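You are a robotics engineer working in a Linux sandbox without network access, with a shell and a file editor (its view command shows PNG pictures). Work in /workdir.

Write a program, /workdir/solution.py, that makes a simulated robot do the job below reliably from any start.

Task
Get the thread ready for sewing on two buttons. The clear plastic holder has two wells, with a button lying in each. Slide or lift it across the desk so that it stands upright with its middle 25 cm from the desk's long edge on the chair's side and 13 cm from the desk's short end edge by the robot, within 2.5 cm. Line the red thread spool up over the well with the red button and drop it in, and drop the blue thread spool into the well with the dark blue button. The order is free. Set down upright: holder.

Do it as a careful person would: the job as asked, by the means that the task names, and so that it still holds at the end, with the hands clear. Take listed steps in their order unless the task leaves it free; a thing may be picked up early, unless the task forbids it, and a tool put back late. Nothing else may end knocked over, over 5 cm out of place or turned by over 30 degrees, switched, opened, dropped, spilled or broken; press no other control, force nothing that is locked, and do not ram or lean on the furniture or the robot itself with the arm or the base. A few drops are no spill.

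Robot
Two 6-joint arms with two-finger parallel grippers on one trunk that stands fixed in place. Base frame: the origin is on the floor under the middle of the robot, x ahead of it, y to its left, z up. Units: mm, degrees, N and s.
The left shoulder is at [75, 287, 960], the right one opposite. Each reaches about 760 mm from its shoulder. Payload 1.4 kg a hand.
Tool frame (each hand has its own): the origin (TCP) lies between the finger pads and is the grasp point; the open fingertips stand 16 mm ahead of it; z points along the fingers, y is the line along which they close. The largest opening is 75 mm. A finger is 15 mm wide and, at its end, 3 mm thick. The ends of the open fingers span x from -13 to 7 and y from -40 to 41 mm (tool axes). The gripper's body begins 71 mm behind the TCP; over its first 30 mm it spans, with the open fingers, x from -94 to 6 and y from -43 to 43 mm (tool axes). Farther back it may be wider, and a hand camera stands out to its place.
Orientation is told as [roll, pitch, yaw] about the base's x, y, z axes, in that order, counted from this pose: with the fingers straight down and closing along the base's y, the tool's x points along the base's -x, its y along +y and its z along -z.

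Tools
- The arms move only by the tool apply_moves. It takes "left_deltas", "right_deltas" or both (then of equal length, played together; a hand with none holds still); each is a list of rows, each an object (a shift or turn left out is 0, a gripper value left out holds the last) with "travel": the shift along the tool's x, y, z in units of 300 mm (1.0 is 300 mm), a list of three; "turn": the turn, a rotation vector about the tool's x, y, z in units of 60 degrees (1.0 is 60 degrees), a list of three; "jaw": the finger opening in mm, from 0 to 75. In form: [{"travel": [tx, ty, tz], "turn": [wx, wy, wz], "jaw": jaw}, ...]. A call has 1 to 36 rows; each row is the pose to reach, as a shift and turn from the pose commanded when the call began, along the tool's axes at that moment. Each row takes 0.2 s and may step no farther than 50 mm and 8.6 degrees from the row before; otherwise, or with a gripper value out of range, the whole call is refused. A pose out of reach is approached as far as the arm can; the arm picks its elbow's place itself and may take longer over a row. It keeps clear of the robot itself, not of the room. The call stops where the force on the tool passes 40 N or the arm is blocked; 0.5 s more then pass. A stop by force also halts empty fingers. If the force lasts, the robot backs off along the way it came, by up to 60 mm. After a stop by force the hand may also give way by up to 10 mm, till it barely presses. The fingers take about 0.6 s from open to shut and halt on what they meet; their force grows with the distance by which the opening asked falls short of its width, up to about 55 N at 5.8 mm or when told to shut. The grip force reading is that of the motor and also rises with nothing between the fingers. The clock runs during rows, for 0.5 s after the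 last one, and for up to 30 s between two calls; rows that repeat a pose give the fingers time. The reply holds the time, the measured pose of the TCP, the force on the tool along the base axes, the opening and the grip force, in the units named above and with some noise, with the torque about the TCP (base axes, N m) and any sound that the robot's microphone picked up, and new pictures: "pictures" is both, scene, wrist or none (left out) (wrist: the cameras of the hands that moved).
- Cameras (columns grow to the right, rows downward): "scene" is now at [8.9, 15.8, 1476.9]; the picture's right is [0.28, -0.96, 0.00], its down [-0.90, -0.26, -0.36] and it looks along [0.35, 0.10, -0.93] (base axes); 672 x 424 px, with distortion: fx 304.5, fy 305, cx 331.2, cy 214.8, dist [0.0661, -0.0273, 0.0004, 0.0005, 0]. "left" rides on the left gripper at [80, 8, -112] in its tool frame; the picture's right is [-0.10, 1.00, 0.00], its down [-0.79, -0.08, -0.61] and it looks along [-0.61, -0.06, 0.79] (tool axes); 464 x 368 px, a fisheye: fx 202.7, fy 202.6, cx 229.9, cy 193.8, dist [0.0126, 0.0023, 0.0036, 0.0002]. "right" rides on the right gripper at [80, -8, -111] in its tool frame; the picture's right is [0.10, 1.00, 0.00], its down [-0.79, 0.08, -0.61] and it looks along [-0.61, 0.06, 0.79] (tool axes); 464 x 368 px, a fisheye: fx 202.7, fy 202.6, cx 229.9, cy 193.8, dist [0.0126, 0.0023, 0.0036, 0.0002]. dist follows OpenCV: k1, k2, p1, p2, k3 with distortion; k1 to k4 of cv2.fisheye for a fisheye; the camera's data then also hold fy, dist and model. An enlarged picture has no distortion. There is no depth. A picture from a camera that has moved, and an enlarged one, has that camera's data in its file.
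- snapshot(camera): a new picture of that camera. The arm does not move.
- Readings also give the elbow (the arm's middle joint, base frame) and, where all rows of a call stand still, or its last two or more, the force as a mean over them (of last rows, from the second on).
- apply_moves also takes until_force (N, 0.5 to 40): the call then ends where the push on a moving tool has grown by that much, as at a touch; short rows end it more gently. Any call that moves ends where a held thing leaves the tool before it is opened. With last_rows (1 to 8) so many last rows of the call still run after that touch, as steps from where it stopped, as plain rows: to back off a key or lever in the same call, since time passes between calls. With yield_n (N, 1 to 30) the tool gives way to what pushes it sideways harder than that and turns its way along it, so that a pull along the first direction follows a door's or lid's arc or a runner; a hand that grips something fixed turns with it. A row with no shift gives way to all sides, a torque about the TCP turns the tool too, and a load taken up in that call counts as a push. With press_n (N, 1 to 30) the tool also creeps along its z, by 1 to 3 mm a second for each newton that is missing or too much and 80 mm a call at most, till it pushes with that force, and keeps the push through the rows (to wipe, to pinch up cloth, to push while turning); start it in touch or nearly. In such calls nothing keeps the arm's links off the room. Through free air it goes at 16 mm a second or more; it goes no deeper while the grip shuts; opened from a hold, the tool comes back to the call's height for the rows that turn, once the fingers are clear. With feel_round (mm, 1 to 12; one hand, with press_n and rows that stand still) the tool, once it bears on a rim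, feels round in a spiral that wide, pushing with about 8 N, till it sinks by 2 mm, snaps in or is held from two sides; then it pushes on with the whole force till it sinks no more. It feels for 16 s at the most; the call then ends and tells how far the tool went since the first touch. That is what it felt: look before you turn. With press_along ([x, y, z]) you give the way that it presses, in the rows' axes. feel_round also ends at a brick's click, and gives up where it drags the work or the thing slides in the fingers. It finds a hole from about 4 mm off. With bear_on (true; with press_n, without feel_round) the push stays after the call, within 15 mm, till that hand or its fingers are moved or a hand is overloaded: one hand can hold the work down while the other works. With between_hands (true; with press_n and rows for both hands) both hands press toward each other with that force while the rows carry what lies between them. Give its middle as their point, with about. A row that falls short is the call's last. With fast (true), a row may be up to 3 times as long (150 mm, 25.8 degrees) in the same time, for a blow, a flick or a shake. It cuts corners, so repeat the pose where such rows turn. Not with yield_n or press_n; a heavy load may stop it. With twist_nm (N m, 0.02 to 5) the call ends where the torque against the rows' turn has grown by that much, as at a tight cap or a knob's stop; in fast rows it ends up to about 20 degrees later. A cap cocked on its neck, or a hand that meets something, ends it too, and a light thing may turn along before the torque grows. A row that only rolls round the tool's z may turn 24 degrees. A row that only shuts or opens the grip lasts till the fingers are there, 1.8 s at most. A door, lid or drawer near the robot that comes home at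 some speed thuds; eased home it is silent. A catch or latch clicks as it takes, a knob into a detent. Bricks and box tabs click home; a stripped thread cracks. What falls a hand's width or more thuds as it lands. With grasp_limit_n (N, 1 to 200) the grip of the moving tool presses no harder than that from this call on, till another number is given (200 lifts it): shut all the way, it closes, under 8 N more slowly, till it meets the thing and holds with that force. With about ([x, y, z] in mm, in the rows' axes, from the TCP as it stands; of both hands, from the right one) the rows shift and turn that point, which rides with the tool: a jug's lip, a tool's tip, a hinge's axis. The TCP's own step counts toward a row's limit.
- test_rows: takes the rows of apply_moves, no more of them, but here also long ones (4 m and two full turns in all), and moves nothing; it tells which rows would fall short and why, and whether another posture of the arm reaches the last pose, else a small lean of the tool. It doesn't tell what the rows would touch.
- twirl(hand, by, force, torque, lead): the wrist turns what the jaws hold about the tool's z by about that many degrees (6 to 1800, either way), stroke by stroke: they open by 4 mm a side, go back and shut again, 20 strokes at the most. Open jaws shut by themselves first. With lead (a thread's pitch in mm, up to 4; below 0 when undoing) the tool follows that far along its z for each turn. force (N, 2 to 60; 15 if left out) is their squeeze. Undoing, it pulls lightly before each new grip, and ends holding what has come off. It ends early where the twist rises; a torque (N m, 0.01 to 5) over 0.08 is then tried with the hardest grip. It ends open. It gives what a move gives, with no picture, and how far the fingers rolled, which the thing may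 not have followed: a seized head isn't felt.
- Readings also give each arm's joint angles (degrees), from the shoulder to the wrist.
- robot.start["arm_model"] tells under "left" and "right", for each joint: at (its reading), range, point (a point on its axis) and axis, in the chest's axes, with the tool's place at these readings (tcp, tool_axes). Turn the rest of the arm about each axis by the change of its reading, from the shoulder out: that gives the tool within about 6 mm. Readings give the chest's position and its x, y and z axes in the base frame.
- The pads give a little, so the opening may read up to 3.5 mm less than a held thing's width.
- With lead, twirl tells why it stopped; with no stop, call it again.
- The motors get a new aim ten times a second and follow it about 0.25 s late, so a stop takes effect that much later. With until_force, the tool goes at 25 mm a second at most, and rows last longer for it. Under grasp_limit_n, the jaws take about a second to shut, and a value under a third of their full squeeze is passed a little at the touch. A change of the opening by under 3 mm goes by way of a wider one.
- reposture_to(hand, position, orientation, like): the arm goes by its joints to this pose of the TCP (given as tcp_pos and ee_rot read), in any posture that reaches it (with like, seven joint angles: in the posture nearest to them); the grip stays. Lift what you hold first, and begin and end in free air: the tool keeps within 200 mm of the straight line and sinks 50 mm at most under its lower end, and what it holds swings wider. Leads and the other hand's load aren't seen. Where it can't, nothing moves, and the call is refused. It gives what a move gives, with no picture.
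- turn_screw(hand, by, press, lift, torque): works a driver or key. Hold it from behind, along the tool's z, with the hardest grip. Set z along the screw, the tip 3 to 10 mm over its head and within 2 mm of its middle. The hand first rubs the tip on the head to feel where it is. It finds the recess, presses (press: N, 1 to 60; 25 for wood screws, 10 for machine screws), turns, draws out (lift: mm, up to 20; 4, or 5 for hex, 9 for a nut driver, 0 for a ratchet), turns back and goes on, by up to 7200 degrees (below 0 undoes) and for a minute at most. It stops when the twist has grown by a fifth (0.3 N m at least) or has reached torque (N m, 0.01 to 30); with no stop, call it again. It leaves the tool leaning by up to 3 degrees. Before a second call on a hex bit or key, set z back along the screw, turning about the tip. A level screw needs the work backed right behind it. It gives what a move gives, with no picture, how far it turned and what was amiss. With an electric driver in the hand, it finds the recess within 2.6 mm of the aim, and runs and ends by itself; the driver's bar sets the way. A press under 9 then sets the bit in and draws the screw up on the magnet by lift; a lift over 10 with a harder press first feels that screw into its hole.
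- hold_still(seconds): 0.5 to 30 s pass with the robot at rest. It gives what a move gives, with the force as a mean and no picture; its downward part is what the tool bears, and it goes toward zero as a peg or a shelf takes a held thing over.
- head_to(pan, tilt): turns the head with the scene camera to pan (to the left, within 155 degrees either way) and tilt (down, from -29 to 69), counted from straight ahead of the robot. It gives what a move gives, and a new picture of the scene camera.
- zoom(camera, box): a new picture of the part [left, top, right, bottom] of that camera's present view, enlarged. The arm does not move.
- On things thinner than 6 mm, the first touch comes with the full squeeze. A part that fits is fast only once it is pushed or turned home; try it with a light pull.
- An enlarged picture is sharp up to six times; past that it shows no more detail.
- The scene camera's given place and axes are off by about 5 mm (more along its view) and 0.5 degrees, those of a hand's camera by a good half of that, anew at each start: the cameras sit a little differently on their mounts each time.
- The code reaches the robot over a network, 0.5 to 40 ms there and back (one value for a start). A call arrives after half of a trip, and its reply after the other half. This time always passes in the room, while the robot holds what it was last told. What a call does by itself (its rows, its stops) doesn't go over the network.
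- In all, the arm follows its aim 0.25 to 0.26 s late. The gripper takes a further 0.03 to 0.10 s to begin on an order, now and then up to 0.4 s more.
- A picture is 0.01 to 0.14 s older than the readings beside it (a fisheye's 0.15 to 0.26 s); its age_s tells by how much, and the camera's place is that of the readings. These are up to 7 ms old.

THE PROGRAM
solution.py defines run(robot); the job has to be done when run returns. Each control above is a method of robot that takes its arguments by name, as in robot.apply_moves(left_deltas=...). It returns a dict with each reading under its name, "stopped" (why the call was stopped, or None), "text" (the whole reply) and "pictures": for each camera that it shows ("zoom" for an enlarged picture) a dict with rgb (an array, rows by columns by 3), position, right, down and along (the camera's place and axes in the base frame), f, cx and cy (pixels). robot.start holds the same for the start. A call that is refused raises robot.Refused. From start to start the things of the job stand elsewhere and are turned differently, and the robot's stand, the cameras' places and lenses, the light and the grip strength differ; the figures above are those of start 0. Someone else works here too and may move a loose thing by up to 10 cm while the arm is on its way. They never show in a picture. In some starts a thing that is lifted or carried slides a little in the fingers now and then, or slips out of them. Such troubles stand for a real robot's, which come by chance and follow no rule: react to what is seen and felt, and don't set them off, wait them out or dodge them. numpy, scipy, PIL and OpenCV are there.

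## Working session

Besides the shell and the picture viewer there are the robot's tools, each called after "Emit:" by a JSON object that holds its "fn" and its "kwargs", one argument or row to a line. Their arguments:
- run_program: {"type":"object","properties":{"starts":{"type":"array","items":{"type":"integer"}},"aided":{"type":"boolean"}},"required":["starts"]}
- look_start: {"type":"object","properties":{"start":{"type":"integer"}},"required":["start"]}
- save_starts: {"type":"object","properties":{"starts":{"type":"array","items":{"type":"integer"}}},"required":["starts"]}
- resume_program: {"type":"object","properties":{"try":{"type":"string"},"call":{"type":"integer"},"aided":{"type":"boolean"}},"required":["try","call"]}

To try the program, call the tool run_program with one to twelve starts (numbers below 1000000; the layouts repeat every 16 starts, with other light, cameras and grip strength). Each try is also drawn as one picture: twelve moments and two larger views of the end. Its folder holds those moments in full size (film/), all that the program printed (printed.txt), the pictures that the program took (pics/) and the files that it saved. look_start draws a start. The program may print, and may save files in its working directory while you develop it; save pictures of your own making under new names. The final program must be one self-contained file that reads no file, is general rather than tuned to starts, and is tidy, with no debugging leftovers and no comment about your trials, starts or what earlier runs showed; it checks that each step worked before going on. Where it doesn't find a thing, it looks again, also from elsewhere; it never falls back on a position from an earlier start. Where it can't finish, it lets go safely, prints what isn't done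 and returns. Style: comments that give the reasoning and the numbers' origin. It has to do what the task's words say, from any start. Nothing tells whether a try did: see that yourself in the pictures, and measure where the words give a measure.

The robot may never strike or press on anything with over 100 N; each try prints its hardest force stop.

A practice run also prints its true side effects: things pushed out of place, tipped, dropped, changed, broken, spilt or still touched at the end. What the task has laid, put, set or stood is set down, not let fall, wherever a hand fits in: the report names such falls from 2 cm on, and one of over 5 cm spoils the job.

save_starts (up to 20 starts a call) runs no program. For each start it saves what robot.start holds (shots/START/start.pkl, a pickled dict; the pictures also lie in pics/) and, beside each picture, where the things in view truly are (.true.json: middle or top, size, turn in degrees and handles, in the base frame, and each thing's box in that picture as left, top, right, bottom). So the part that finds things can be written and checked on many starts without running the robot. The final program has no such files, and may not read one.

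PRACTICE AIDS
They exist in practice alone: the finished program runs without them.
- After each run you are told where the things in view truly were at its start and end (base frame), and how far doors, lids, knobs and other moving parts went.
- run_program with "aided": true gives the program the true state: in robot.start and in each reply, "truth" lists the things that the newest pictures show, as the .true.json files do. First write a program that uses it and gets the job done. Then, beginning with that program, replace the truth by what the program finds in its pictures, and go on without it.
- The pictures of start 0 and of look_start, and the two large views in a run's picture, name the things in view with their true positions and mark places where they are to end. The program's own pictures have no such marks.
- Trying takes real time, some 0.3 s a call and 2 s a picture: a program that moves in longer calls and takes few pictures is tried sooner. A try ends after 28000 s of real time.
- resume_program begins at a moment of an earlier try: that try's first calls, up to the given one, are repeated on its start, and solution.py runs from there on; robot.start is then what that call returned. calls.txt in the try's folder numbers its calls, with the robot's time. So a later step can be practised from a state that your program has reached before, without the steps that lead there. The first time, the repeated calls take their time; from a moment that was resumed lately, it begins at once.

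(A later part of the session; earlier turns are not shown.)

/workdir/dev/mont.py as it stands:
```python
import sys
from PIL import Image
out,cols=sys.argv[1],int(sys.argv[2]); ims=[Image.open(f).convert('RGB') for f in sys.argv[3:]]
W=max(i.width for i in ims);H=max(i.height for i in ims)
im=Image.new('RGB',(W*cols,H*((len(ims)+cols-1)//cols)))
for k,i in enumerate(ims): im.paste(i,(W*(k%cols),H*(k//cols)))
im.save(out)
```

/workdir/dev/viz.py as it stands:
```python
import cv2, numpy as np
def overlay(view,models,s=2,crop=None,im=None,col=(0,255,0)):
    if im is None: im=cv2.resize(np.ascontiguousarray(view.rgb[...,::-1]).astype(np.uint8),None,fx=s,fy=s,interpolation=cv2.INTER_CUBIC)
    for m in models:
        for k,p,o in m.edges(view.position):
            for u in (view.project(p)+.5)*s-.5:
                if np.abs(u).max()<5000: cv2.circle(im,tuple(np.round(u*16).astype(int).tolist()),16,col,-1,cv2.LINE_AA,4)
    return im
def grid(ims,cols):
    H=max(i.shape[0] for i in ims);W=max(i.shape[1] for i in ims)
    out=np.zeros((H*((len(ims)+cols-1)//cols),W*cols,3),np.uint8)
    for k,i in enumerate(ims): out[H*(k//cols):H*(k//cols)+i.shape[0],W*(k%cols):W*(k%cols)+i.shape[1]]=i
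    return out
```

```bash
cd /workdir/dev; cat p6_arm.py p7_job.py dbg.py
```

```text
from p5_plan import *
from dbg import *
#--8<--
# ---------------------------------------------------------------- moving an arm
class Trouble(Exception):
    """A step didn't go as planned; the job goes on from a new look at the desk."""


class Link:
    """The robot's controls, with the latest readings kept."""

    def __init__(self, robot):
        self.robot, self.readings = robot, robot.start

    def call(self, name, **arguments):
        reply = getattr(self.robot, name)(**arguments)
        D.reply(name, arguments, reply)  #DBG
        if "left_tcp_pos" in reply:
            self.readings = reply
        return reply


class Arm:
    """The motors' readings are up to 10 mm and 6 degrees off the true hand. That error is measured
    with the hand's camera; all poses that go in and out of the methods here are true ones."""
    GUARD_N = 20    # just over the 15 N that the joints' friction can feign

    def __init__(self, link, side):
        self.link, self.side = link, side
        self.kinematics = Kinematics(link.robot.start, side)
        self.error = np.zeros(6)    # turn (degrees) and shift (mm) from the read hand to the true one
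        self.mount = None           # how far the camera sits from its stated place, in the tool frame
        self.load = None            # the Spool in the fingers, in the tool frame
        self.parked = None

    def reading(self, name):
        return self.link.readings[f"{self.side}_{name}"]

    def joints(self):
        return np.array(self.reading("joint angles"))[JOINTS]

    def read_pose(self):
        axes = Rotation.from_euler("xyz", self.reading("ee_rot"), degrees=True).as_matrix() @ TOOL_DOWN
        return np.array(self.reading("tcp_pos")), axes

    def pose(self, error=None):
        error = self.error if error is None else error
        place, axes = self.read_pose()
        return place + error[3:6], turn(error[:3]) @ axes

    def solve(self, places, axes):
        return self.kinematics.inverse(places - self.error[3:], turn(-self.error[:3]) @ axes)

    def follow(self, places, axes, pace, jaw=None, **options):
        """Move as this row of read poses does from its first one, easing in and out.
        At pace 1 a row is 40 mm or 7 degrees, four fifths of what is allowed."""
        turns = Rotation.from_matrix(axes)
        steps = np.maximum(np.linalg.norm(np.diff(places, axis=0), axis=1) / 40,
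                           np.degrees((turns[:-1].inv() * turns[1:]).magnitude()) / 7) / pace
        length = np.r_[0, np.cumsum(steps + 1e-6)]
        count = int(np.ceil(length[-1])) + (length[-1] > 1) * 2
        strides = np.minimum(np.minimum(np.arange(1, count + 1), np.arange(count, 0, -1)), 3.0)
        marks = np.minimum(np.r_[0, np.cumsum(strides)] / strides.sum() * length[-1], length[-1])
        places = np.array([np.interp(marks, length, c) for c in places.T]).T
        axes = Slerp(length, turns)(marks).as_matrix()
        self.parked = None
        for first in range(0, count, 34):
            rows = [{"travel": list(axes[first].T @ (places[i] - places[first]) / 300),
                     "turn": list(turn_of(axes[first].T @ axes[i]) / 60), **({} if jaw is None else {"jaw": jaw})}
                    for i in range(first + 1, min(first + 34, count) + 1)]
            # One row more at rest, since the arm follows a quarter of a second late.
            reply = self.link.call("apply_moves", **{f"{self.side}_deltas": rows + rows[-1:]}, **options)
            if reply["stopped"]:
                raise Trouble(f"the {self.side} arm stopped: {reply['stopped']}")

    def move(self, place, axes, pace=0.6, **options):
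        """Go straight to a pose."""
        now, axes_now = self.read_pose()
        self.follow(np.array([now, place - self.error[3:]]), np.array([axes_now, turn(-self.error[:3]) @ axes]),
                    pace, **options)

    def shift(self, vector, pace=0.6, **options):
        place, axes = self.pose()
        self.move(place + vector, axes, pace, **options)

    def settle(self, place, axes, tolerance=2.0, **options):
        """The soft joints stop some mm short or beyond; ask for the rest till the readings agree."""
        for attempt in range(6):
            now, axes_now = self.pose()
            miss, twist = place - now, turn_of(axes @ axes_now.T)
            if np.linalg.norm(miss) < tolerance and np.linalg.norm(twist) < 1.5:
                break
            gain = 1.0 if attempt == 0 else 0.8
            self.move(now + gain * miss, turn(gain * twist) @ axes_now, **options)

    def grip(self, opening, force=None):
        """Open or shut the fingers and give the opening that they reach."""
        options = {} if force is None else {"grasp_limit_n": force}
        self.link.call("apply_moves", **{f"{self.side}_deltas": [{"jaw": opening}] * 3}, **options)
        return self.reading("width")

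    def path_gaps(self, q, world):
        """Least distance of arm, fingers and load from everything, along rows of joint angles."""
        places, axes, joints = self.kinematics.forward(q)
        places, axes = places + self.error[3:], turn(self.error[:3]) @ axes
        points = finger_points(self.reading("width"))
        points = placed(places, axes, points if self.load is None else np.vstack([points, self.load.hull()]))
        gaps = np.minimum(world.gap(points), points[..., 2] - DESK_Z).min(1)
        return np.minimum(gaps, world.body_gap(places, axes, joints))

    def travel(self, goal, world, pace=0.9, **options):
        """Go to these joint angles, leaning the shoulder back on the way as far as it takes to
        pass over things with 25 mm to spare (or with what there is at the two ends)."""
        t = np.linspace(0, 1, 61)[:, None]
        best = (-np.inf, None)
        for lift in (0, 4, 8, 12, 17, 23, 30, 40):
            q = self.joints() + t * (goal - self.joints())
            q[:, 1:2] -= lift * np.minimum(1, 4 * np.minimum(t, 1 - t))
            gaps = np.full(len(q), 99.0) if world is None else self.path_gaps(q, world)
            spare = gaps.min() - min(25, gaps[0], gaps[-1])
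            if spare > best[0] + 1:
                best = (spare, q, gaps)
            if spare > -1.5:
                break
        spare, q, gaps = best
        D.log("travel", self.side, goal, "lift", lift, "spare", spare, "gaps", gaps[0], gaps.min(), gaps[-1])  #DBG
        if spare < -1.5 and gaps.min() < 8:
            raise Trouble(f"no free way for the {self.side} arm")
        self.follow(*self.kinematics.forward(q)[:2], pace, **options)

    def travel_to(self, place, axes, world, **options):
        q, slack = self.solve(place[None], axes[None])
        if slack[0] < 0:
            raise Trouble(f"out of the {self.side} arm's reach")
        self.travel(q[0], world, **options)

    def park(self, world, swing=25):
        """Hand up and drawn in at the robot's side, out of the head camera's view of the desk."""
        if self.parked != swing:
            self.travel(np.array([-swing, 0, 90, 80, 90, -swing], float), world)
            self.parked = swing

    def look(self):
        """A picture of the hand's camera, with the camera placed in the tool frame."""
        view = View(self.link.call("snapshot", camera=self.side)["pictures"][self.side])
        place, axes = self.read_pose()
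        view, fingers = view.shifted(axes.T, -axes.T @ place), Fingers(self.reading("width"))
        if self.mount is None and self.reading("width") > 25 and self.load is None:
            shift, _, support = fit_edges(lambda x: [(view.shifted(np.eye(3), x), fingers)],
                                          np.zeros(3), [3, 3, 3], (9, 6, 4, 3))
            D.log("mount", shift, support)  #DBG
            self.mount = shift if support[0][0] > 0.65 else None
        if self.mount is not None:
            view = view.shifted(np.eye(3), self.mount)
        view.hidden = fingers.cover(view)
        return view


# ---------------------------------------------------------------- where the hand truly is
def locate_hand(arm, world, target, view):
    """Fit the hand's pose so that desk edges, holder, buttons and spools lie where its camera
    shows them. The target of the next step may lie some mm off its known place and is fitted too.
    Gives the target as now seen and the view in the base frame."""
    groups = [[world.desk], [world.holder, *world.buttons.values()], *[[s] for s in world.spools.values()]]
    things = [(k, thing) for k, group in enumerate(groups) for thing in group]
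    aim = next(k for k, thing in things if thing is target)
    # The head camera places things within about 1.5 mm of each other.
    sigma = np.r_[4, 4, 4, 8, 8, 8, 1.5, 1.5, 0.3, np.tile([1.5, 1.5, 1.5], len(groups) - 1)]
    sigma[6 + 3 * aim:9 + 3 * aim] = 5

    def camera(x):
        place, axes = arm.pose(x)
        return view.shifted(axes, place)

    def build(x):
        seen = camera(x)
        return [(seen, thing.moved(x[6 + 3 * k:9 + 3 * k])) for k, thing in things]

    # Colour patches bring the guess within the few pixels from which edges can be followed.
    guess, matches = camera(arm.error), []
    blobs = {colour: find_blobs(guess, colour) for colour in COLOURS}
    for k, thing in things:
        if isinstance(thing, (Spool, Button)) and guess.inside(guess.project(thing.centre), 0):
            low, high = (250, 1700) if isinstance(thing, Spool) else (40, 600)
            near = [(np.linalg.norm(b.uv - guess.project(thing.centre)), i) for i, b in enumerate(blobs[thing.colour])
                    if low < b.area(thing.centre) < high and sample(view.hidden, b.uv) < 0.5]
            if near and min(near)[0] < 50:      # 6 degrees and 10 mm at 150 mm make 35 px
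                matches.append((k, thing.centre, blobs[thing.colour][min(near)[1]].uv))
    starts = [arm.error]
    for subset in (matches, [m for m in matches if m[0] == aim], [m for m in matches if m[0] != aim]):
        if subset:
            points, pixels = np.array([m[1] for m in subset]), np.array([m[2] for m in subset])
            starts.append(least_squares(
                lambda x: np.r_[(camera(x).project(points) - pixels).ravel() / 3, (x - arm.error) / sigma[:6]],
                arm.error, loss="soft_l1").x)
    best = None
    for start in starts[1:2] + starts[:1] + starts[2:]:
        x, spread, support = fit_edges(build, np.r_[start, np.zeros(len(sigma) - 6)], sigma, (10, 7, 5, 3, 3))
        own = next(s for (_, thing), s in zip(things, support) if thing is target)
        score = sum(share * min(count, 30) for share, count in support) + own[0] * min(own[1], 30)
        if best is None or score > best[0]:
            best = (score, x, spread, own, support)
        if all(share > 0.7 or count == 0 for share, count in support) and own[0] > 0.8 and support[0][1] > 10:
            break
    _, x, spread, own, support = best
    D.fix(arm, x, spread, support, build(x), aim)  #DBG
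    if own[0] < 0.55 or own[1] < 14 or np.abs(x[:3]).max() > 12 or np.abs(x[3:6]).max() > 30:
        raise Trouble("the hand's camera doesn't show the thing where it was")
    arm.error = x[:6]
    return target.moved(x[6 + 3 * aim:9 + 3 * aim]), camera(x)


def locate_load(arm, view):
    """Fit the held spool anew: between the pads it can slide and swing, but only in their plane."""
    load = arm.load

    def build(x):
        return [(view, Spool(load.colour, load.centre + [x[0], x[1], x[2]], turn([0, x[3], 0]) @ load.axis))]

    fits = [fit_edges(build, [0, 0, 0, swing], [6, 1, 6, 15], (12, 8, 5, 3, 3)) for swing in (0, -20, 20)]
    x, spread, support = max(fits, key=lambda fit: fit[2][0][1] - np.abs(fit[0][3]) / 10)
    D.load(arm, x, spread, support, build(x))  #DBG
    if support[0][0] < 0.5 or support[0][1] < 8:
        raise Trouble(f"the {load.colour} spool doesn't show between the fingers as it should")
    arm.load = build(x)[0][1]
    outline = cv2.convexHull(np.round(view.project(arm.load.hull())).astype(np.int32))
    cv2.fillPoly(view.hidden, [outline], 1.0)
from p6_arm import *
#--8<--
# ---------------------------------------------------------------- the head camera's survey
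class Head:
    def __init__(self, link):
        self.link, self.wide = link, None

    def aim(self, pan, tilt):
        self.wide = View(self.link.call("head_to", pan=pan, tilt=tilt)["pictures"]["scene"])

    def zoom(self, points):
        """An enlarged picture that holds these points."""
        uv, size = self.wide.project(points), self.wide.size
        middle = (uv.min(0) + uv.max(0)) / 2
        half = size / 2 * np.clip((np.ptp(uv, axis=0) / size).max(), 1 / 5.5, 1)
        middle = np.clip(middle, half, size - half)
        box = [int(round(c)) for c in (*(middle - half), *(middle + half))]
        return View(self.link.call("zoom", camera="scene", box=box)["pictures"]["zoom"])

    def tiles(self, desk):
        """The work area in two overlapping pictures, enlarged about twice: its far and near part."""
        grid = desk.point(np.c_[tuple(choices(np.linspace(-20, WALL_U, 16), np.linspace(-20, MACHINE_V, 11)))])
        rows = self.wide.project(grid)[:, 1]
        middle, overlap = (rows.min() + rows.max()) / 2, 0.1 * np.ptp(rows)
        return [self.zoom(grid[rows < middle + overlap]), self.zoom(grid[rows > middle - overlap])]


def find_clutter(tiles, world):
    """Points on whatever else lies on the desk: places much darker in some colour than their surroundings."""
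    uv = np.stack(np.meshgrid(np.arange(12, WALL_U, 2.0), np.arange(12, MACHINE_V, 2.0), indexing="ij"), -1)
    points = world.desk.point(uv) + 5 * UP
    top = np.ones(uv.shape[:2] + (3,), np.float32)
    for view in tiles:
        pixels = view.project(points)
        shown = view.inside(pixels)
        top[shown] = np.stack([sample(view.tone[..., c], pixels[shown]) for c in range(3)], -1)
    top = np.clip(top * 170, 1, 255).astype(np.uint8)
    dark = ndimage.binary_opening((top / cv2.medianBlur(top, 41)).min(-1) < 0.66, np.ones((2, 2)))
    dark[1::2], dark[:, 1::2] = False, False
    points = points[dark]
    # Leave out the holder and the spools: all that the camera sees through or right beside them.
    eye = tiles[0].position
    sights = points[:, None] + (eye - points)[:, None] * np.linspace(0, 0.14, 20)[:, None]
    own = [(world.holder.gap(points) < 6) | (world.holder.gap(sights[:, :12]).min(1) < 0) & bool(world.loaded)]
    own += [spool.gap(sights).min(1) < 12 for spool in world.spools.values()]
    return points[~np.any(own, 0)]


def find_holder_near(head, world, buttons, blobs):
    """The holder is too faint to search the whole desk for; it is sought round what lies in it.
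    Gives it with the enlarged picture that shows it."""
    guesses = []
    if len(buttons) == 2:
        red, blue = buttons["red"].centre, buttons["blue"].centre
        yaw = np.degrees(np.arctan2(*(blue - red)[1::-1]))
        guesses.append([((red + blue) / 2, yaw + k, 19) for k in range(-39, 40, 3)])
    if world.holder is not None:
< truncated lines 285-313 >
...purity, 2), type(thing).__name__, thing.centre, support)  #DBG
            if support > max(0.55, found.get(blob.colour, (0,))[0]):
                found[blob.colour] = (support, thing)
            if area > 300:
                others.append(blob)
    world.spools, world.buttons, world.loaded = {c: s for c, (_, s) in spools.items()}, {}, {}
    holder, view = find_holder_near(head, world, {c: b for c, (_, b) in buttons.items()}, others)
    if holder is None:
        return False
    world.holder = holder
    # A spool that lies on the desk has its middle at least its radius away from the holder.
    world.spools = {c: s for c, s in world.spools.items() if holder.gap(s.centre) > 6}
    for colour in COLOURS:
        inside = [b for b in find_blobs(view, colour) if holder.gap(b.place(DESK_Z + 20)) < 0]
        area = sum(b.area(holder.centre) for b in inside)
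        fits = [fit_button(b) for b in inside if b.area(holder.centre) > 30]
        button, support = max(fits, key=lambda fit: fit[1], default=(None, 0))
        D.log("in holder", colour, round(area), support)  #DBG
        if support > 0.6 and area < 430:
            world.buttons[colour] = button
        elif area > 300 and colour not in world.spools:
            world.loaded[colour] = max(inside, key=lambda b: len(b.pixels))
    for colour, button in world.buttons.items():
        side = int(np.sign(holder.local(button.centre)[0]))
        world.well_side = {c: side if c == colour else -side for c in COLOURS}
    world.clutter = find_clutter(tiles, world)
    D.survey(world, tiles, view)  #DBG
    return bool(world.well_side)


# ---------------------------------------------------------------- the job
GOAL_TOLERANCE = 12.0       # half of the 25 mm allowed; the other half is for the camera's error
HOLDER_GRIP_N, SPOOL_GRIP_N = 40, 35
DIRECT_COST = 9.0           # a dearer grasp is at the edge of reach or hemmed in: fetch the spool first


class Job:
    def __init__(self, robot):
        self.link = Link(robot)
        self.arms = [Arm(self.link, side) for side in ("left", "right")]
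        self.head = Head(self.link)
        self.world = None

    # -- looking
    def look(self):
        """Clear the view and survey the desk; if something is missing, look again another way."""
        for swing, pan, tilt in ((25, 0, 60), (55, 12, 64), (55, -14, 52)):
            for arm in self.arms:
                if self.world is None and arm.pose()[0][2] < 1000:     # nothing is known yet: up first
                    arm.shift((1020 - arm.pose()[0][2]) * UP)
                arm.park(self.world, swing)
            self.head.aim(pan, tilt)
            desk = self.world.desk if self.world and pan == 0 else find_desk(self.head.wide)
            if desk is not None:
                self.world = self.world or World(desk)
                self.world.desk = desk
                if survey(self.head, self.world) and len(self.world.spools) + len(self.world.loaded) == 2:
                    return True
        return self.world is not None and self.world.holder is not None and bool(self.world.well_side)

    def sight_holder(self, arm, view=None):
        self.world.holder, seen = locate_hand(arm, self.world, self.world.holder, view or arm.look())
        return seen

    def sight_spool(self, arm, colour):
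        self.world.spools[colour], _ = locate_hand(arm, self.world, self.world.spools[colour], arm.look())

    def approach(self, grasp, heights, sight, replan):
        """Come down on a thing in stages; at each, see where hand and thing are and plan again."""
        arm = grasp.arm
        for height in heights:
            for back_off in (height, 0.75 * height, 0.5 * height):     # at full stretch there is less room above
                place = grasp.place + back_off * grasp.back
                if arm.solve(place[None], grasp.axes[None])[1][0] > 1:
                    break
            if np.linalg.norm(place - arm.pose()[0]) > 60 or np.linalg.norm(turn_of(grasp.axes @ arm.pose()[1].T)) > 15:
                arm.travel_to(place, grasp.axes, self.world, jaw=grasp.opening)
            arm.settle(place, grasp.axes, 3.0, jaw=grasp.opening)
            sight()
            grasp = replan()
            D.grasp(grasp)  #DBG
            if not np.isfinite(grasp.cost):
                raise Trouble("no grasp is left from here")
        return grasp

    def close_in(self, grasp, sight, target):
        """The last way down. The fingers shut only once the camera has shown them in place."""
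        arm, origin = grasp.arm, target().centre
        arm.settle(grasp.place + 22 * grasp.back, grasp.axes, 3.0)
        arm.move(grasp.place + 4 * grasp.back, grasp.axes, 0.3, until_force=arm.GUARD_N)
        for _ in range(3):
            arm.settle(grasp.place + target().centre - origin, grasp.axes, 1.8, pace=0.3)
            sight()
            miss = grasp.place + target().centre - origin - arm.pose()[0]
            D.log("miss", miss)  #DBG
            if np.linalg.norm(miss[:2]) < 3 and abs(miss[2]) < 2.5:
                return
        if np.linalg.norm(miss) > 6:
            raise Trouble("the fingers don't get to their place")

    # -- the holder
    def holder_miss(self):
        return float(np.linalg.norm(self.world.holder.centre - self.world.goal()))

    def move_holder(self):
        world, goal = self.world, self.world.goal()
        grasp = min((plan_pinch(arm, world, goal) for arm in self.arms), key=lambda g: g.cost)
        D.grasp(grasp)  #DBG
        if not np.isfinite(grasp.cost):
            raise Trouble("the holder is out of reach")
        arm = grasp.arm
        grasp = self.approach(grasp, (75, 50), lambda: self.sight_holder(arm), lambda: plan_pinch(arm, world, goal))
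        self.close_in(grasp, lambda: self.sight_holder(arm), lambda: world.holder)
        width = arm.grip(0, HOLDER_GRIP_N)
        D.log("pinch width", width, arm.reading("grip_force"))  #DBG
        self.sight_holder(arm)
        place, axes = arm.pose()
        hold = place - world.holder.centre
        # Carry it just clear of the desk: should it slip, it then only drops a centimetre.
        path, lift = plan_holder_path(world, goal), 12.0
        if path is None:
            path, lift = [goal], 42.0
        D.log("path", path, lift)  #DBG
        arm.settle(place + lift * UP, axes, 3.0, pace=0.3)
        D.shot(self, arm)  #DBG
        here = world.holder.centre
        for corner in path:
            # In stretches, because the hand's height drifts by some mm as the arm folds.
            for stop in np.linspace(here, corner, int(np.linalg.norm(corner - here) / 110) + 2)[1:]:
                arm.move(stop + hold + lift * UP, axes, 0.4)
                D.log("carry", arm.pose()[0] - stop - hold, arm.reading("width"), arm.reading("force"))  #DBG
            here = corner
        arm.settle(goal + hold + lift * UP, axes, 3.0, pace=0.3)
        D.shot(self, arm)  #DBG
        for k in range(8):  #DBG
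            arm.shift(-3 * UP, 0.2)  #DBG
            D.log("down", arm.pose()[0] - goal - hold, arm.reading("width"), arm.reading("force"))  #DBG
        D.shot(self, arm)  #DBG
        arm.grip(PINCH_OPENING)
        world.holder = Holder(goal, world.holder.yaw)
        arm.shift(65 * UP, 0.4)

    # -- the spools
    def pick_spool(self, grasp, colour, replan):
        world, arm = self.world, grasp.arm
        grasp = self.approach(grasp, (65, 35), lambda: self.sight_spool(arm, colour), replan)
        self.close_in(grasp, lambda: self.sight_spool(arm, colour), lambda: world.spools[colour])
        width = arm.grip(0, SPOOL_GRIP_N)
        D.log("spool width", width, arm.reading("grip_force"))  #DBG
        if not grasp.opening - 30 < width < grasp.opening - 12:
            raise Trouble(f"the fingers missed the {colour} spool")
        (place, axes), spool = arm.pose(), world.spools.pop(colour)
        # Shutting has centred the spool and squared it to the pads.
        axis = axes.T @ spool.axis
        axis *= [0, 1, 0] if abs(axis[1]) > 0.7 else [1, 0, 1]
        arm.load = Spool(colour, axes.T @ (spool.centre - place) * [1, 0, 1], axis * np.sign(axis[2] + 1e-6))
        return grasp, spool

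    def fetch_spool(self, colour):
        """Put a spool that can't be taken well where it lies down at a better place."""
        world = self.world
        grasp = min((plan_fetch_grasp(arm, world, colour) for arm in self.arms), key=lambda g: g.cost)
        spot = plan_fetch_spot(grasp, self.arms, world, colour) if np.isfinite(grasp.cost) else None
        if spot is None:
            return False
        D.grasp(grasp); D.grasp(spot)  #DBG
        arm, first = grasp.arm, grasp
        grasp, spool = self.pick_spool(grasp, colour, lambda: plan_fetch_grasp(arm, world, colour))
        axes = spot.axes @ first.axes.T @ arm.pose()[1]
        place = at_height(spot.place, arm.pose()[0][2])
        arm.shift(22 * grasp.back, 0.3)
        arm.travel_to(place + 22 * UP, axes, world, pace=0.5)
        arm.settle(place + 8 * UP, axes, 3.0, pace=0.3)
        arm.settle(place - 2 * UP, axes, 2.5, pace=0.2)
        D.shot(self, arm)  #DBG
        arm.grip(grasp.opening)
        arm.load = None
        arm.shift(55 * UP, 0.4)
        return True

    def load_spool(self, colour, may_fetch):
        world = self.world
        grasp = min((plan_spool_grasp(arm, world, colour) for arm in self.arms), key=lambda g: g.cost)
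        D.grasp(grasp)  #DBG
        if grasp.cost > DIRECT_COST and may_fetch and not world.spools[colour].standing and self.fetch_spool(colour):
            return
        if not np.isfinite(grasp.cost):
            raise Trouble(f"the {colour} spool is out of reach")
        arm = grasp.arm
        grasp, _ = self.pick_spool(grasp, colour, lambda: plan_spool_grasp(arm, world, colour))
        arm.shift(30 * grasp.back, 0.4)
        locate_load(arm, arm.look())
        release = plan_release(arm, world, colour, arm.load.centre, arm.load.axis, arm.joints())
        D.grasp(release)  #DBG
        arm.travel_to(release.place + 45 * UP, release.axes, world, pace=0.7)
        axes = release.axes
        for height in (45, 30, 0, 0):
            place = release_places(world, colour, axes[None], arm.load.centre, arm.load.axis)[0]
            arm.settle(place + height * UP, axes, 2.5, pace=0.3)
            view = arm.look()
            locate_load(arm, view)
            self.sight_holder(arm, view)
            D.log("release miss", release_places(world, colour, axes[None], arm.load.centre, arm.load.axis)[0] - arm.pose()[0], arm.pose()[1] @ arm.load.axis)  #DBG
        D.shot(self, arm)  #DBG
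        arm.grip(DROP_OPENING)
        arm.load = None
        arm.shift(45 * UP, 0.5)
        D.shot(self, arm)  #DBG

    def work(self):
        for _ in range(10):
            if not self.look():
                return
            world = self.world
            try:
                if self.holder_miss() > GOAL_TOLERANCE:
                    self.move_holder()
                elif world.spools:
                    self.load_spool(next(iter(world.spools)), True)
                else:
                    return
            except Trouble as trouble:
                D.log("TROUBLE", trouble)  #DBG
                for arm in self.arms:
                    if arm.parked is None:
                        arm.grip(max(arm.reading("width"), 40))
                        arm.load = None
                        arm.shift(60 * UP, 0.4)


def run(robot):
    Job(robot).work()
import numpy as np, pickle, cv2, os, time
from scipy.spatial.transform import Rotation
import sys; sys.path.insert(0,'/workdir/dev')
from viz import overlay, grid
np.set_printoptions(precision=1,suppress=True,linewidth=220)
def f(x):
    if isinstance(x,(float,np.floating)): return '%.2f'%x
    if isinstance(x,(list,tuple)): return '['+' '.join(f(v) for v in x)+']'
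    return str(x)
class Dbg:
    def begin(s,robot):
        s.out=open('dbg.txt','w'); s.n=0; s.t=0; s.replies=[]; s.truth=None; s.k=0; s.states=[]
    def log(s,*a):
        if not hasattr(s,'out'): print(*[f(v) for v in a]); return
        print('%3d %5.1f'%(s.n,s.t),*[f(v) for v in a],file=s.out,flush=True)
    def reply(s,name,args,r):
        s.n+=1; s.t=r.get('time',s.t)
        q=dict(r); q['pictures']={c:{**p,'rgb':cv2.imencode('.png',p['rgb'])[1]} for c,p in r.get('pictures',{}).items()}
        s.replies.append((name,args,q))
        if r.get('stopped'): s.log('STOP',r['stopped'])
        extra=[l for l in r['text'].split('\n') if any(w in l.lower() for w in('sound','heard','short','thud','slip'))]
        if extra: s.log('TEXT',extra)
        if r.get('truth'):
            T=[(t['name'][:6],t['centre'],t.get('yaw'),t.get('tilt')) for t in r['truth'] if t['name'] in('case holder','thread spool')]
            if T!=s.truth: s.log('TRUTH',' '.join('%s%s y%s t%s'%(n,[int(v) for v in c],y,t) for n,c,y,t in T)); s.truth=T
    def save(s,tag,im):
        if hasattr(s,'out'): cv2.imwrite('d%03d_%s.jpg'%(s.n,tag),im,[1,88])
    def fix(s,arm,x,spread,support,pairs,aim):
        s.log('fix',arm.side[0],x[:3],x[3:6],'sd',spread[3:6],'tgt',x[6+3*aim:9+3*aim],' '.join('%s%.1f/%d'%(type(m).__name__[0],a,b) for (v,m),(a,b) in zip(pairs,support)))
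        s.save('fix',overlay(pairs[0][0],[m for v,m in pairs],1))
    def load(s,arm,x,spread,support,pairs):
        m=pairs[0][1]; s.log('load',x,'sd',spread,support,m.centre,np.degrees(np.arctan2(m.axis[0],m.axis[2])))
        s.save('load',overlay(pairs[0][0],[m],2)[160:560,260:660])
    def survey(s,w,tiles,view):
        s.log('survey desk',w.desk.corner,w.desk.yaw,'holder',w.holder.centre,w.holder.yaw,w.desk.uv(w.holder.centre),'sides',w.well_side,'buttons',list(w.buttons),'loaded',list(w.loaded),'spools',[(c,p.centre,'st' if p.standing else p.yaw) for c,p in w.spools.items()],'clutter',len(w.clutter))
        ims=[]
        for v in tiles+[view]:
            im=overlay(v,[w.desk,w.holder,*w.buttons.values(),*w.spools.values()],1)
            for u in v.project(w.clutter): cv2.circle(im,(int(u[0]),int(u[1])),1,(255,0,255),-1)
            ims.append(im)
        ims.append(view.rgb[...,::-1].astype(np.uint8))
        s.save('survey',grid(ims,2))
    def grasp(s,g):
        if g is None or not np.isfinite(g.cost): s.log('grasp none'); return
        a=Rotation.from_matrix(g.axes@np.diag([-1.,1,-1])).as_euler('yxz',degrees=True); q,sl=g.arm.solve(g.place[None],g.axes[None])
        s.log(f'grasp {g.arm.side[0]} c{g.cost:.1f} h{a[2]:.0f} t{-a[0]:.0f} r{a[1]:.0f} slack{sl[0]:.0f} open{g.opening:.0f}',g.place)
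    def shot(s,job,arm):
        if not os.path.exists('/workdir/dev/SHOTS'): return
        a=job.head.zoom(arm.pose()[0]+np.array([[-90,-120,-60],[90,120,0.]])).rgb[...,::-1]
        b=job.link.call('snapshot',camera=arm.side)['pictures'][arm.side]['rgb'][...,::-1]
        s.save('shot',np.hstack([a[27:395,100:572].astype(np.uint8),b]))
    def end(s,job):
        pickle.dump(s.replies,open('replies.pkl','wb'))
D=Dbg()
```

```bash
cd /workdir/dev; sed -n 55,92p p7_job.py; cat build.py; ls /workdir/runs/005_start0 | tr '\n' ' '
```

```text
        yaw = np.degrees(np.arctan2(*(blue - red)[1::-1]))
        guesses.append([((red + blue) / 2, yaw + k, 19) for k in range(-39, 40, 3)])
    if world.holder is not None:
        guesses.append([(world.holder.centre, world.holder.yaw + k, 16) for k in range(-12, 13, 3)])
    for seed in [b.centre for b in buttons.values()] + [b.place(DESK_Z + 25) for b in blobs]:
        guesses.append([(seed + WELL_OFFSET * direction(yaw), yaw, 19) for yaw in range(0, 360, 4)])
    for guess in guesses:
        corners = np.vstack([np.vstack(Holder(centre, yaw).corners()) for centre, yaw, _ in guess])
        view = head.zoom(np.vstack([corners + [14, 14, 0], corners - [14, 14, 0]]))
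        holder, support = search_holder(view, guess)
        D.log("holder search", holder.centre, holder.yaw, support)  #DBG
        if support > 0.68:
            if world.holder is not None:    # keep its ends told apart as they were
                holder = Holder(holder.centre, world.holder.yaw + wrap(holder.yaw - world.holder.yaw, 180))
            return holder, view
    return None, None


def survey(head, world):
    """Find the holder, its buttons, the spools and the clutter anew."""
    tiles = head.tiles(world.desk)
    x, _, _ = fit_edges(lambda y: [(view, world.desk.moved(y)) for view in tiles], np.zeros(3), [9, 9, 2], (8, 4, 3))
    world.desk = world.desk.moved(x)
    spools, buttons, others = {}, {}, []
    for view in tiles:
        for blob in find_blobs(view, "red") + find_blobs(view, "blue"):
            centre = blob.place(DESK_Z + 15)
            area = blob.area(centre)    # a button shows up to 380 square mm, a spool's thread 400 to 1300
            if not (world.desk.in_work_area(centre, 5) and view.inside(blob.pixels, 3).all() and 60 < area < 2200):
                continue
            found, (thing, support) = (spools, fit_spool(blob)) if area > 380 else (buttons, fit_button(blob))
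            D.log("blob", blob.colour, centre, round(area), round(blob.purity, 2), type(thing).__name__, thing.centre, support)  #DBG
            if support > max(0.55, found.get(blob.colour, (0,))[0]):
                found[blob.colour] = (support, thing)
            if area > 300:
                others.append(blob)
    world.spools, world.buttons, world.loaded = {c: s for c, (_, s) in spools.items()}, {}, {}
    holder, view = find_holder_near(head, world, {c: b for c, (_, b) in buttons.items()}, others)
import sys,re,glob
final=len(sys.argv)>1
out=[]
for i,fn in enumerate(sorted(glob.glob('/workdir/dev/p[0-9]_*.py'))):
    s=open(fn).read()
    if '#--8<--\n' in s: s=s.split('#--8<--\n',1)[1]
    out.append(s.rstrip('\n'))
    if i==0 and not final: out.append("import sys; sys.path.insert(0,'/workdir/dev')\nfrom dbg import D")
s='\n\n\n'.join(out)+'\n'
if final: s=''.join(l for l in s.splitlines(True) if not l.rstrip().endswith('#DBG'))
else: s+='''

_run=run
def run(robot):
    D.begin(robot)
    try: _run(robot)
    finally: D.end(None)
'''
compile(s,'solution','exec'); open('/workdir/solution.py','w').write(s); print(len(s.splitlines()),'lines')
calls.txt d006_survey.jpg d010_fix.jpg d012_fix.jpg d017_fix.jpg d019_fix.jpg d025_shot.jpg d030_shot.jpg d040_shot.jpg d047_survey.jpg d050_fix.jpg d053_fix.jpg d057_fix.jpg d060_load.jpg d063_fix.jpg d063_load.jpg d066_fix.jpg d066_load.jpg d071_fix.jpg d071_load.jpg d073_fix.jpg d073_load.jpg d075_shot.jpg d079_shot.jpg d084_survey.jpg d088_fix.jpg d091_fix.jpg d100_fix.jpg d107_fix.jpg d114_fix.jpg d121_survey.jpg d124_fix.jpg d127_fix.jpg d131_fix.jpg d138_fix.jpg d145_fix.jpg d152_survey.jpg d155_fix.jpg d158_fix.jpg d162_fix.jpg d169_fix.jpg d176_fix.jpg d179_load.jpg d184_fix.jpg d184_load.jpg d191_survey.jpg d194_fix.jpg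 d196_fix.jpg d201_fix.jpg d204_fix.jpg d206_fix.jpg d212_shot.jpg d217_shot.jpg d227_shot.jpg d234_survey.jpg d237_fix.jpg d244_fix.jpg d253_fix.jpg d260_fix.jpg d263_load.jpg d269_fix.jpg d269_load.jpg d272_fix.jpg d272_load.jpg d275_fix.jpg d275_load.jpg d276_fix.jpg d276_load.jpg d278_shot.jpg d282_shot.jpg d287_survey.jpg d293_survey.jpg d297_survey.jpg dbg.txt film film.png pics printed.txt replies.pkl solution.py 
```

```bash
cd /workdir/runs/005_start0; grep -v -E "TRUTH|blob|down" dbg.txt | awk '$1>=84 && $1<=185' | cut -c1-190
```

```text
 84 109.2 holder search [428.3  30.2 735. ] -44.35 0.99
 84 109.2 in holder red 635 0.20
 84 109.2 in holder blue 245 0.95
 84 109.2 survey desk [159.6 120.3 735. ] -44.84 holder [428.3  30.2 735. ] -44.35 [254.1 125.5] sides {'red': -1, 'blue': 1} buttons [blue] loaded [red] spools [[blue [553.9  80.9 750. ] 66
 84 109.2 grasp l c3.8 h75 t-32 r-8 slack13 open48 [554.   85.  757.1]
 84 109.2 travel left [10.2 63.1 54.4 56.3 58.3 82.4] lift 8 spare 1.94 gaps 143.56 26.94 45.20
 88 117.9 fix l [-1.8 -0.9 -0.8] [0.5 1.6 5.5] sd [1.4 2.  0.8] tgt [-0.5  1.6  1.8] D1.0/17 H1.0/67 B0.8/17 S0.8/25
 88 117.9 grasp l c3.0 h76 t-32 r-8 slack14 open48 [553.3  86.6 757.1]
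 91 121.7 fix l [-2.  -1.2 -0.3] [1.3 3.4 6.8] sd [1.7 2.4 0.8] tgt [0.5 1.  0.9] D0.0/0 H1.0/47 B1.0/20 S0.8/25
 91 121.7 grasp l c3.0 h77 t-32 r-8 slack14 open48 [553.7  87.7 757.1]
100 131.2 fix l [ 0.1 -1.9 -0.1] [ 1.6  4.6 11.9] sd [1.7 2.7 1.4] tgt [ 0.3 -0.2 -0.2] D0.0/0 H1.0/28 B0.9/18 S1.0/32
100 131.2 miss [-0.9 -1.2 -6.1]
107 138.0 fix l [-1.4 -2.1 -0.1] [ 2.9  5.4 14.6] sd [1.7 2.6 1.5] tgt [ 0.7 -0.6 -0. ] D0.0/0 H1.0/29 B0.8/17 S1.0/32
107 138.0 miss [-1.1 -2.1 -6.5]
114 145.7 fix l [-1.6 -2.2  0.3] [ 3.   6.5 15.7] sd [1.7 2.6 1.5] tgt [-0.3  0.4  0.2] D0.0/0 H1.0/29 B0.8/15 S1.0/32
114 145.7 miss [-1.4 -1.7 -6.1]
114 145.7 TROUBLE the fingers don't get to their place
116 150.4 travel left [-25.   0.  90.  80.  90. -25.] lift 8 spare 0.00 gaps 8.21 8.21 161.46
121 156.1 holder search [428.4  30.2 735. ] -44.29 0.99
121 156.1 in holder red 634 0.15
121 156.1 in holder blue 241 0.95
121 156.1 survey desk [159.6 120.3 735. ] -44.84 holder [428.4  30.2 735. ] -44.29 [254.1 125.6] sides {'red': -1, 'blue': 1} buttons [blue] loaded [red] spools [[blue [553.9  80.9 750. ] 66
121 156.1 grasp l c5.0 h75 t-24 r-8 slack11 open48 [553.9  85.  757.5]
121 156.1 travel left [12.9 65.  51.6 59.  66.7 87.2] lift 8 spare 9.05 gaps 156.72 34.05 45.96
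124 164.1 fix l [-1.7 -1.5 -0.8] [0.9 2.1 7.3] sd [1.5 2.1 1.1] tgt [0.2 1.  1.4] D0.6/7 H0.9/52 B0.8/15 S1.0/32
124 164.1 grasp l c3.2 h76 t-24 r-8 slack15 open48 [554.   86.  757.5]
127 167.7 fix l [-1.9 -0.8 -0.5] [-0.1  0.9  5.9] sd [1.5 2.1 1. ] tgt [-0.7  1.8  1.1] D1.0/7 H1.0/47 B0.9/18 S0.9/29
127 167.7 grasp l c2.9 h77 t-32 r-8 slack15 open48 [553.3  87.9 757.1]
131 173.4 fix l [-1.  -1.8 -0. ] [ 0.9  3.9 11.8] sd [1.7 2.5 1.4] tgt [ 1.1  0.2 -0. ] D0.0/0 H1.0/29 B0.9/19 S1.0/32
131 173.4 miss [ 1.4 -2.7 -6.2]
138 180.6 fix l [-1.1 -2.2  0.6] [ 1.8  6.2 14.5] sd [1.7 2.6 1.5] tgt [-0.1  0.3  0.2] D0.0/0 H1.0/29 B0.7/13 S1.0/32
138 180.6 miss [-0.9 -2.9 -6.5]
145 188.0 fix l [-0.5 -2.3  0.4] [ 1.8  6.2 15.9] sd [1.7 2.7 1.5] tgt [-0.3 -0.9 -0.5] D0.0/0 H1.0/28 B0.8/17 S1.0/32
145 188.0 miss [-0.7 -2.4 -6.3]
145 188.0 TROUBLE the fingers don't get to their place
147 192.8 travel left [-25.   0.  90.  80.  90. -25.] lift 4 spare 0.00 gaps 6.46 6.46 162.42
152 198.3 holder search [428.4  30.2 735. ] -44.31 0.99
152 198.3 in holder red 634 0.15
152 198.3 in holder blue 243 0.95
152 198.3 survey desk [159.6 120.3 735. ] -44.84 holder [428.4  30.2 735. ] -44.31 [254.1 125.6] sides {'red': -1, 'blue': 1} buttons [blue] loaded [red] spools [[blue [553.8  80.8 750. ] 66
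152 198.3 grasp l c5.3 h75 t-32 r-12 slack14 open48 [553.1  85.1 758.7]
152 198.3 travel left [10.5 63.1 60.1 50.4 57.1 83.9] lift 8 spare 5.21 gaps 161.69 30.21 47.54
155 206.2 fix l [-2.  -1.3 -0.4] [0.8 3.3 6.5] sd [1.6 2.1 0.7] tgt [-0.2  1.7  2. ] D1.0/7 H1.0/59 B0.9/19 S0.9/30
155 206.2 grasp l c3.2 h77 t-24 r-8 slack15 open48 [553.5  86.6 757.5]
158 210.4 fix l [-1.7 -0.8 -0.5] [0.8 2.3 5.3] sd [1.5 2.1 1. ] tgt [-0.3  0.9  0.3] D1.0/7 H1.0/46 B0.8/17 S0.8/25
158 210.4 grasp l c2.9 h77 t-32 r-8 slack14 open48 [553.3  87.5 757.1]
162 215.9 fix l [-1.1 -2.  -0. ] [ 0.9  3.5 13.2] sd [1.7 2.6 1.5] tgt [1.4 0.7 0.5] D0.0/0 H1.0/29 B0.9/19 S1.0/32
162 215.9 miss [ 0.  -0.3 -8.8]
169 222.7 fix l [-1.3 -2.3  0.6] [ 2.   5.7 14.6] sd [1.7 2.6 1.5] tgt [-0.3  0.4  0.4] D0.0/0 H1.0/28 B0.8/16 S1.0/32
169 222.7 miss [-1.1 -1.  -6.3]
176 229.8 fix l [-1.4 -1.9  0.2] [ 2.5  5.4 15.4] sd [1.7 2.6 1.5] tgt [-0.1 -0.9 -0.4] D0.0/0 H1.0/29 B0.9/19 S1.0/32
176 229.8 miss [-1.6 -1.  -5.5]
177 232.7 spool width 29.90 32.10
179 234.2 load [ 1.  -0.9  1.4  1.2] sd [1.2 0.3 1.4 7.5] [[1.00 26]] [-1.3 -0.9 14.1] 59.22
179 234.2 grasp l c0.9 h40 t59 r0 slack18 open44 [439.2   2.1 859.8]
179 234.2 travel left [ 53.1  55.5  53.5  78.  148.4  95.4] lift 12 spare 0.00 gaps 1.68 1.68 30.63
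184 243.9 load [ 1.8 -1.1 -1.2  2.1] sd [1.8 0.4 1.8 8.9] [[0.77 20]] [ 0.5 -2.  12.9] 61.28
184 243.9 fix l [-2.4 -0.   0.7] [-1.   4.1  8.9] sd [4.5 4.9 1. ] tgt [-0.6 -0.6 -2.9] D0.9/15 H0.3/21 B0.0/0
184 243.9 TROUBLE the hand's camera doesn't show the thing where it was
185 246.2 TEXT [heard: thud]
```

```bash
cd /workdir/runs/005_start0; python3 /workdir/dev/mont.py /tmp/m.png 3 d053_fix.jpg d057_fix.jpg d060_load.jpg d091_fix.jpg d107_fix.jpg d179_load.jpg; grep TRUTH dbg.txt | awk '$1>=84 && $1<=185' | cut -c1-220 | head -20; awk '$1>=47 && $1<=62' dbg.txt | grep -v -E "TRUTH|blob" | cut -c1-190; ls film
```

```text
177 232.7 TRUTH case h[427, 34, 787] y-45.0 t0 thread[409, 57, 771] y33.0 t180 thread[548, 84, 750] y167.0 t90
178 234.2 TRUTH case h[427, 34, 787] y-45.0 t0 thread[409, 57, 771] y33.0 t180 thread[548, 83, 751] y140.0 t92
180 239.7 TRUTH case h[380, 43, 787] y-53.0 t0 thread[365, 69, 771] y25.0 t180 thread[440, -8, 846] y52.0 t173
181 241.4 TRUTH case h[370, 53, 787] y-51.0 t0 thread[355, 78, 771] y27.0 t180 thread[432, 3, 858] y52.0 t174
182 243.0 TRUTH case h[370, 53, 787] y-51.0 t0 thread[355, 78, 771] y27.0 t180 thread[433, 5, 870] y52.0 t175
183 243.9 TRUTH case h[370, 53, 787] y-51.0 t0 thread[355, 78, 771] y27.0 t180 thread[435, 3, 874] y52.0 t176
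185 246.2 TRUTH case h[370, 53, 787] y-51.0 t0 thread[354, 79, 771] y27.0 t180 thread[461, -33, 750] y32.0 t90
 47  58.4 holder search [428.3  30.  735. ] -44.38 1.00
 47  58.4 in holder red 344 0.90
 47  58.4 in holder blue 266 1.00
 47  58.4 survey desk [159.6 120.3 735. ] -44.84 holder [428.3  30.  735. ] -44.38 [254.2 125.4] sides {'red': -1, 'blue': 1} buttons [red blue] loaded [] spools [[red [461.2 173.2 750. ] 69
 47  58.4 grasp l c1.4 h69 t-32 r0 slack34 open48 [462.6 176.9 753.5]
 47  58.4 travel left [ 0.7 53.9 74.9 63.1 60.1 67. ] lift 40 spare -1.97 gaps 149.64 23.03 27.08
 50  68.5 mount [-1.3  1.2  1.6] [[0.96 69]]
 50  68.5 fix l [-2.2 -1.8  0. ] [3.4 0.8 6.6] sd [1.3 1.1 0.8] tgt [-0.6  0.5 -0.3] D0.8/25 H1.0/72 B1.0/20 B1.0/20 S1.0/32 S0.9/29
 50  68.5 grasp l c0.9 h69 t-32 r0 slack32 open48 [462.  177.4 753.5]
 53  71.7 fix l [-2.3 -1.5  0. ] [4.2 0.4 6. ] sd [1.5 1.2 1.2] tgt [ 0.1 -0.2  0.1] D0.8/19 H0.9/37 B1.0/20 B0.8/16 S1.0/32 S0.8/26
 53  71.7 grasp l c0.9 h69 t-32 r0 slack33 open48 [462.1 177.2 753.5]
 57  75.8 fix l [-2.6 -2.  -0.1] [3.8 1.4 6.3] sd [1.6 1.2 0.9] tgt [-0.5  0.8 -0.1] D1.0/13 H1.0/31 B1.0/20 B0.9/19 S1.0/32 S1.0/31
 57  75.8 miss [ 1.2 -0.8 -0.8]
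 58  78.3 spool width 29.00 32.10
 60  79.9 load [-0.4 -0.3  1.3 -3.2] sd [0.9 0.5 1.5 6.3] [[1.00 18]] [ 0.4 -0.3  6.8] 54.59
 60  79.9 grasp l c0.9 h40 t55 r0 slack25 open44 [402.9  47.4 860.6]
 60  79.9 travel left [ 51.9  38.4  79.7  68.  144.6  93.5] lift 12 spare 0.00 gaps 14.29 14.29 33.30
00_0s.png
01_30s.png
02_53s.png
03_78s.png
04_104s.png
05_130s.png
06_167s.png
07_198s.png
08_246s.png
09_301s.png
10_354s.png
11_377s.png
```

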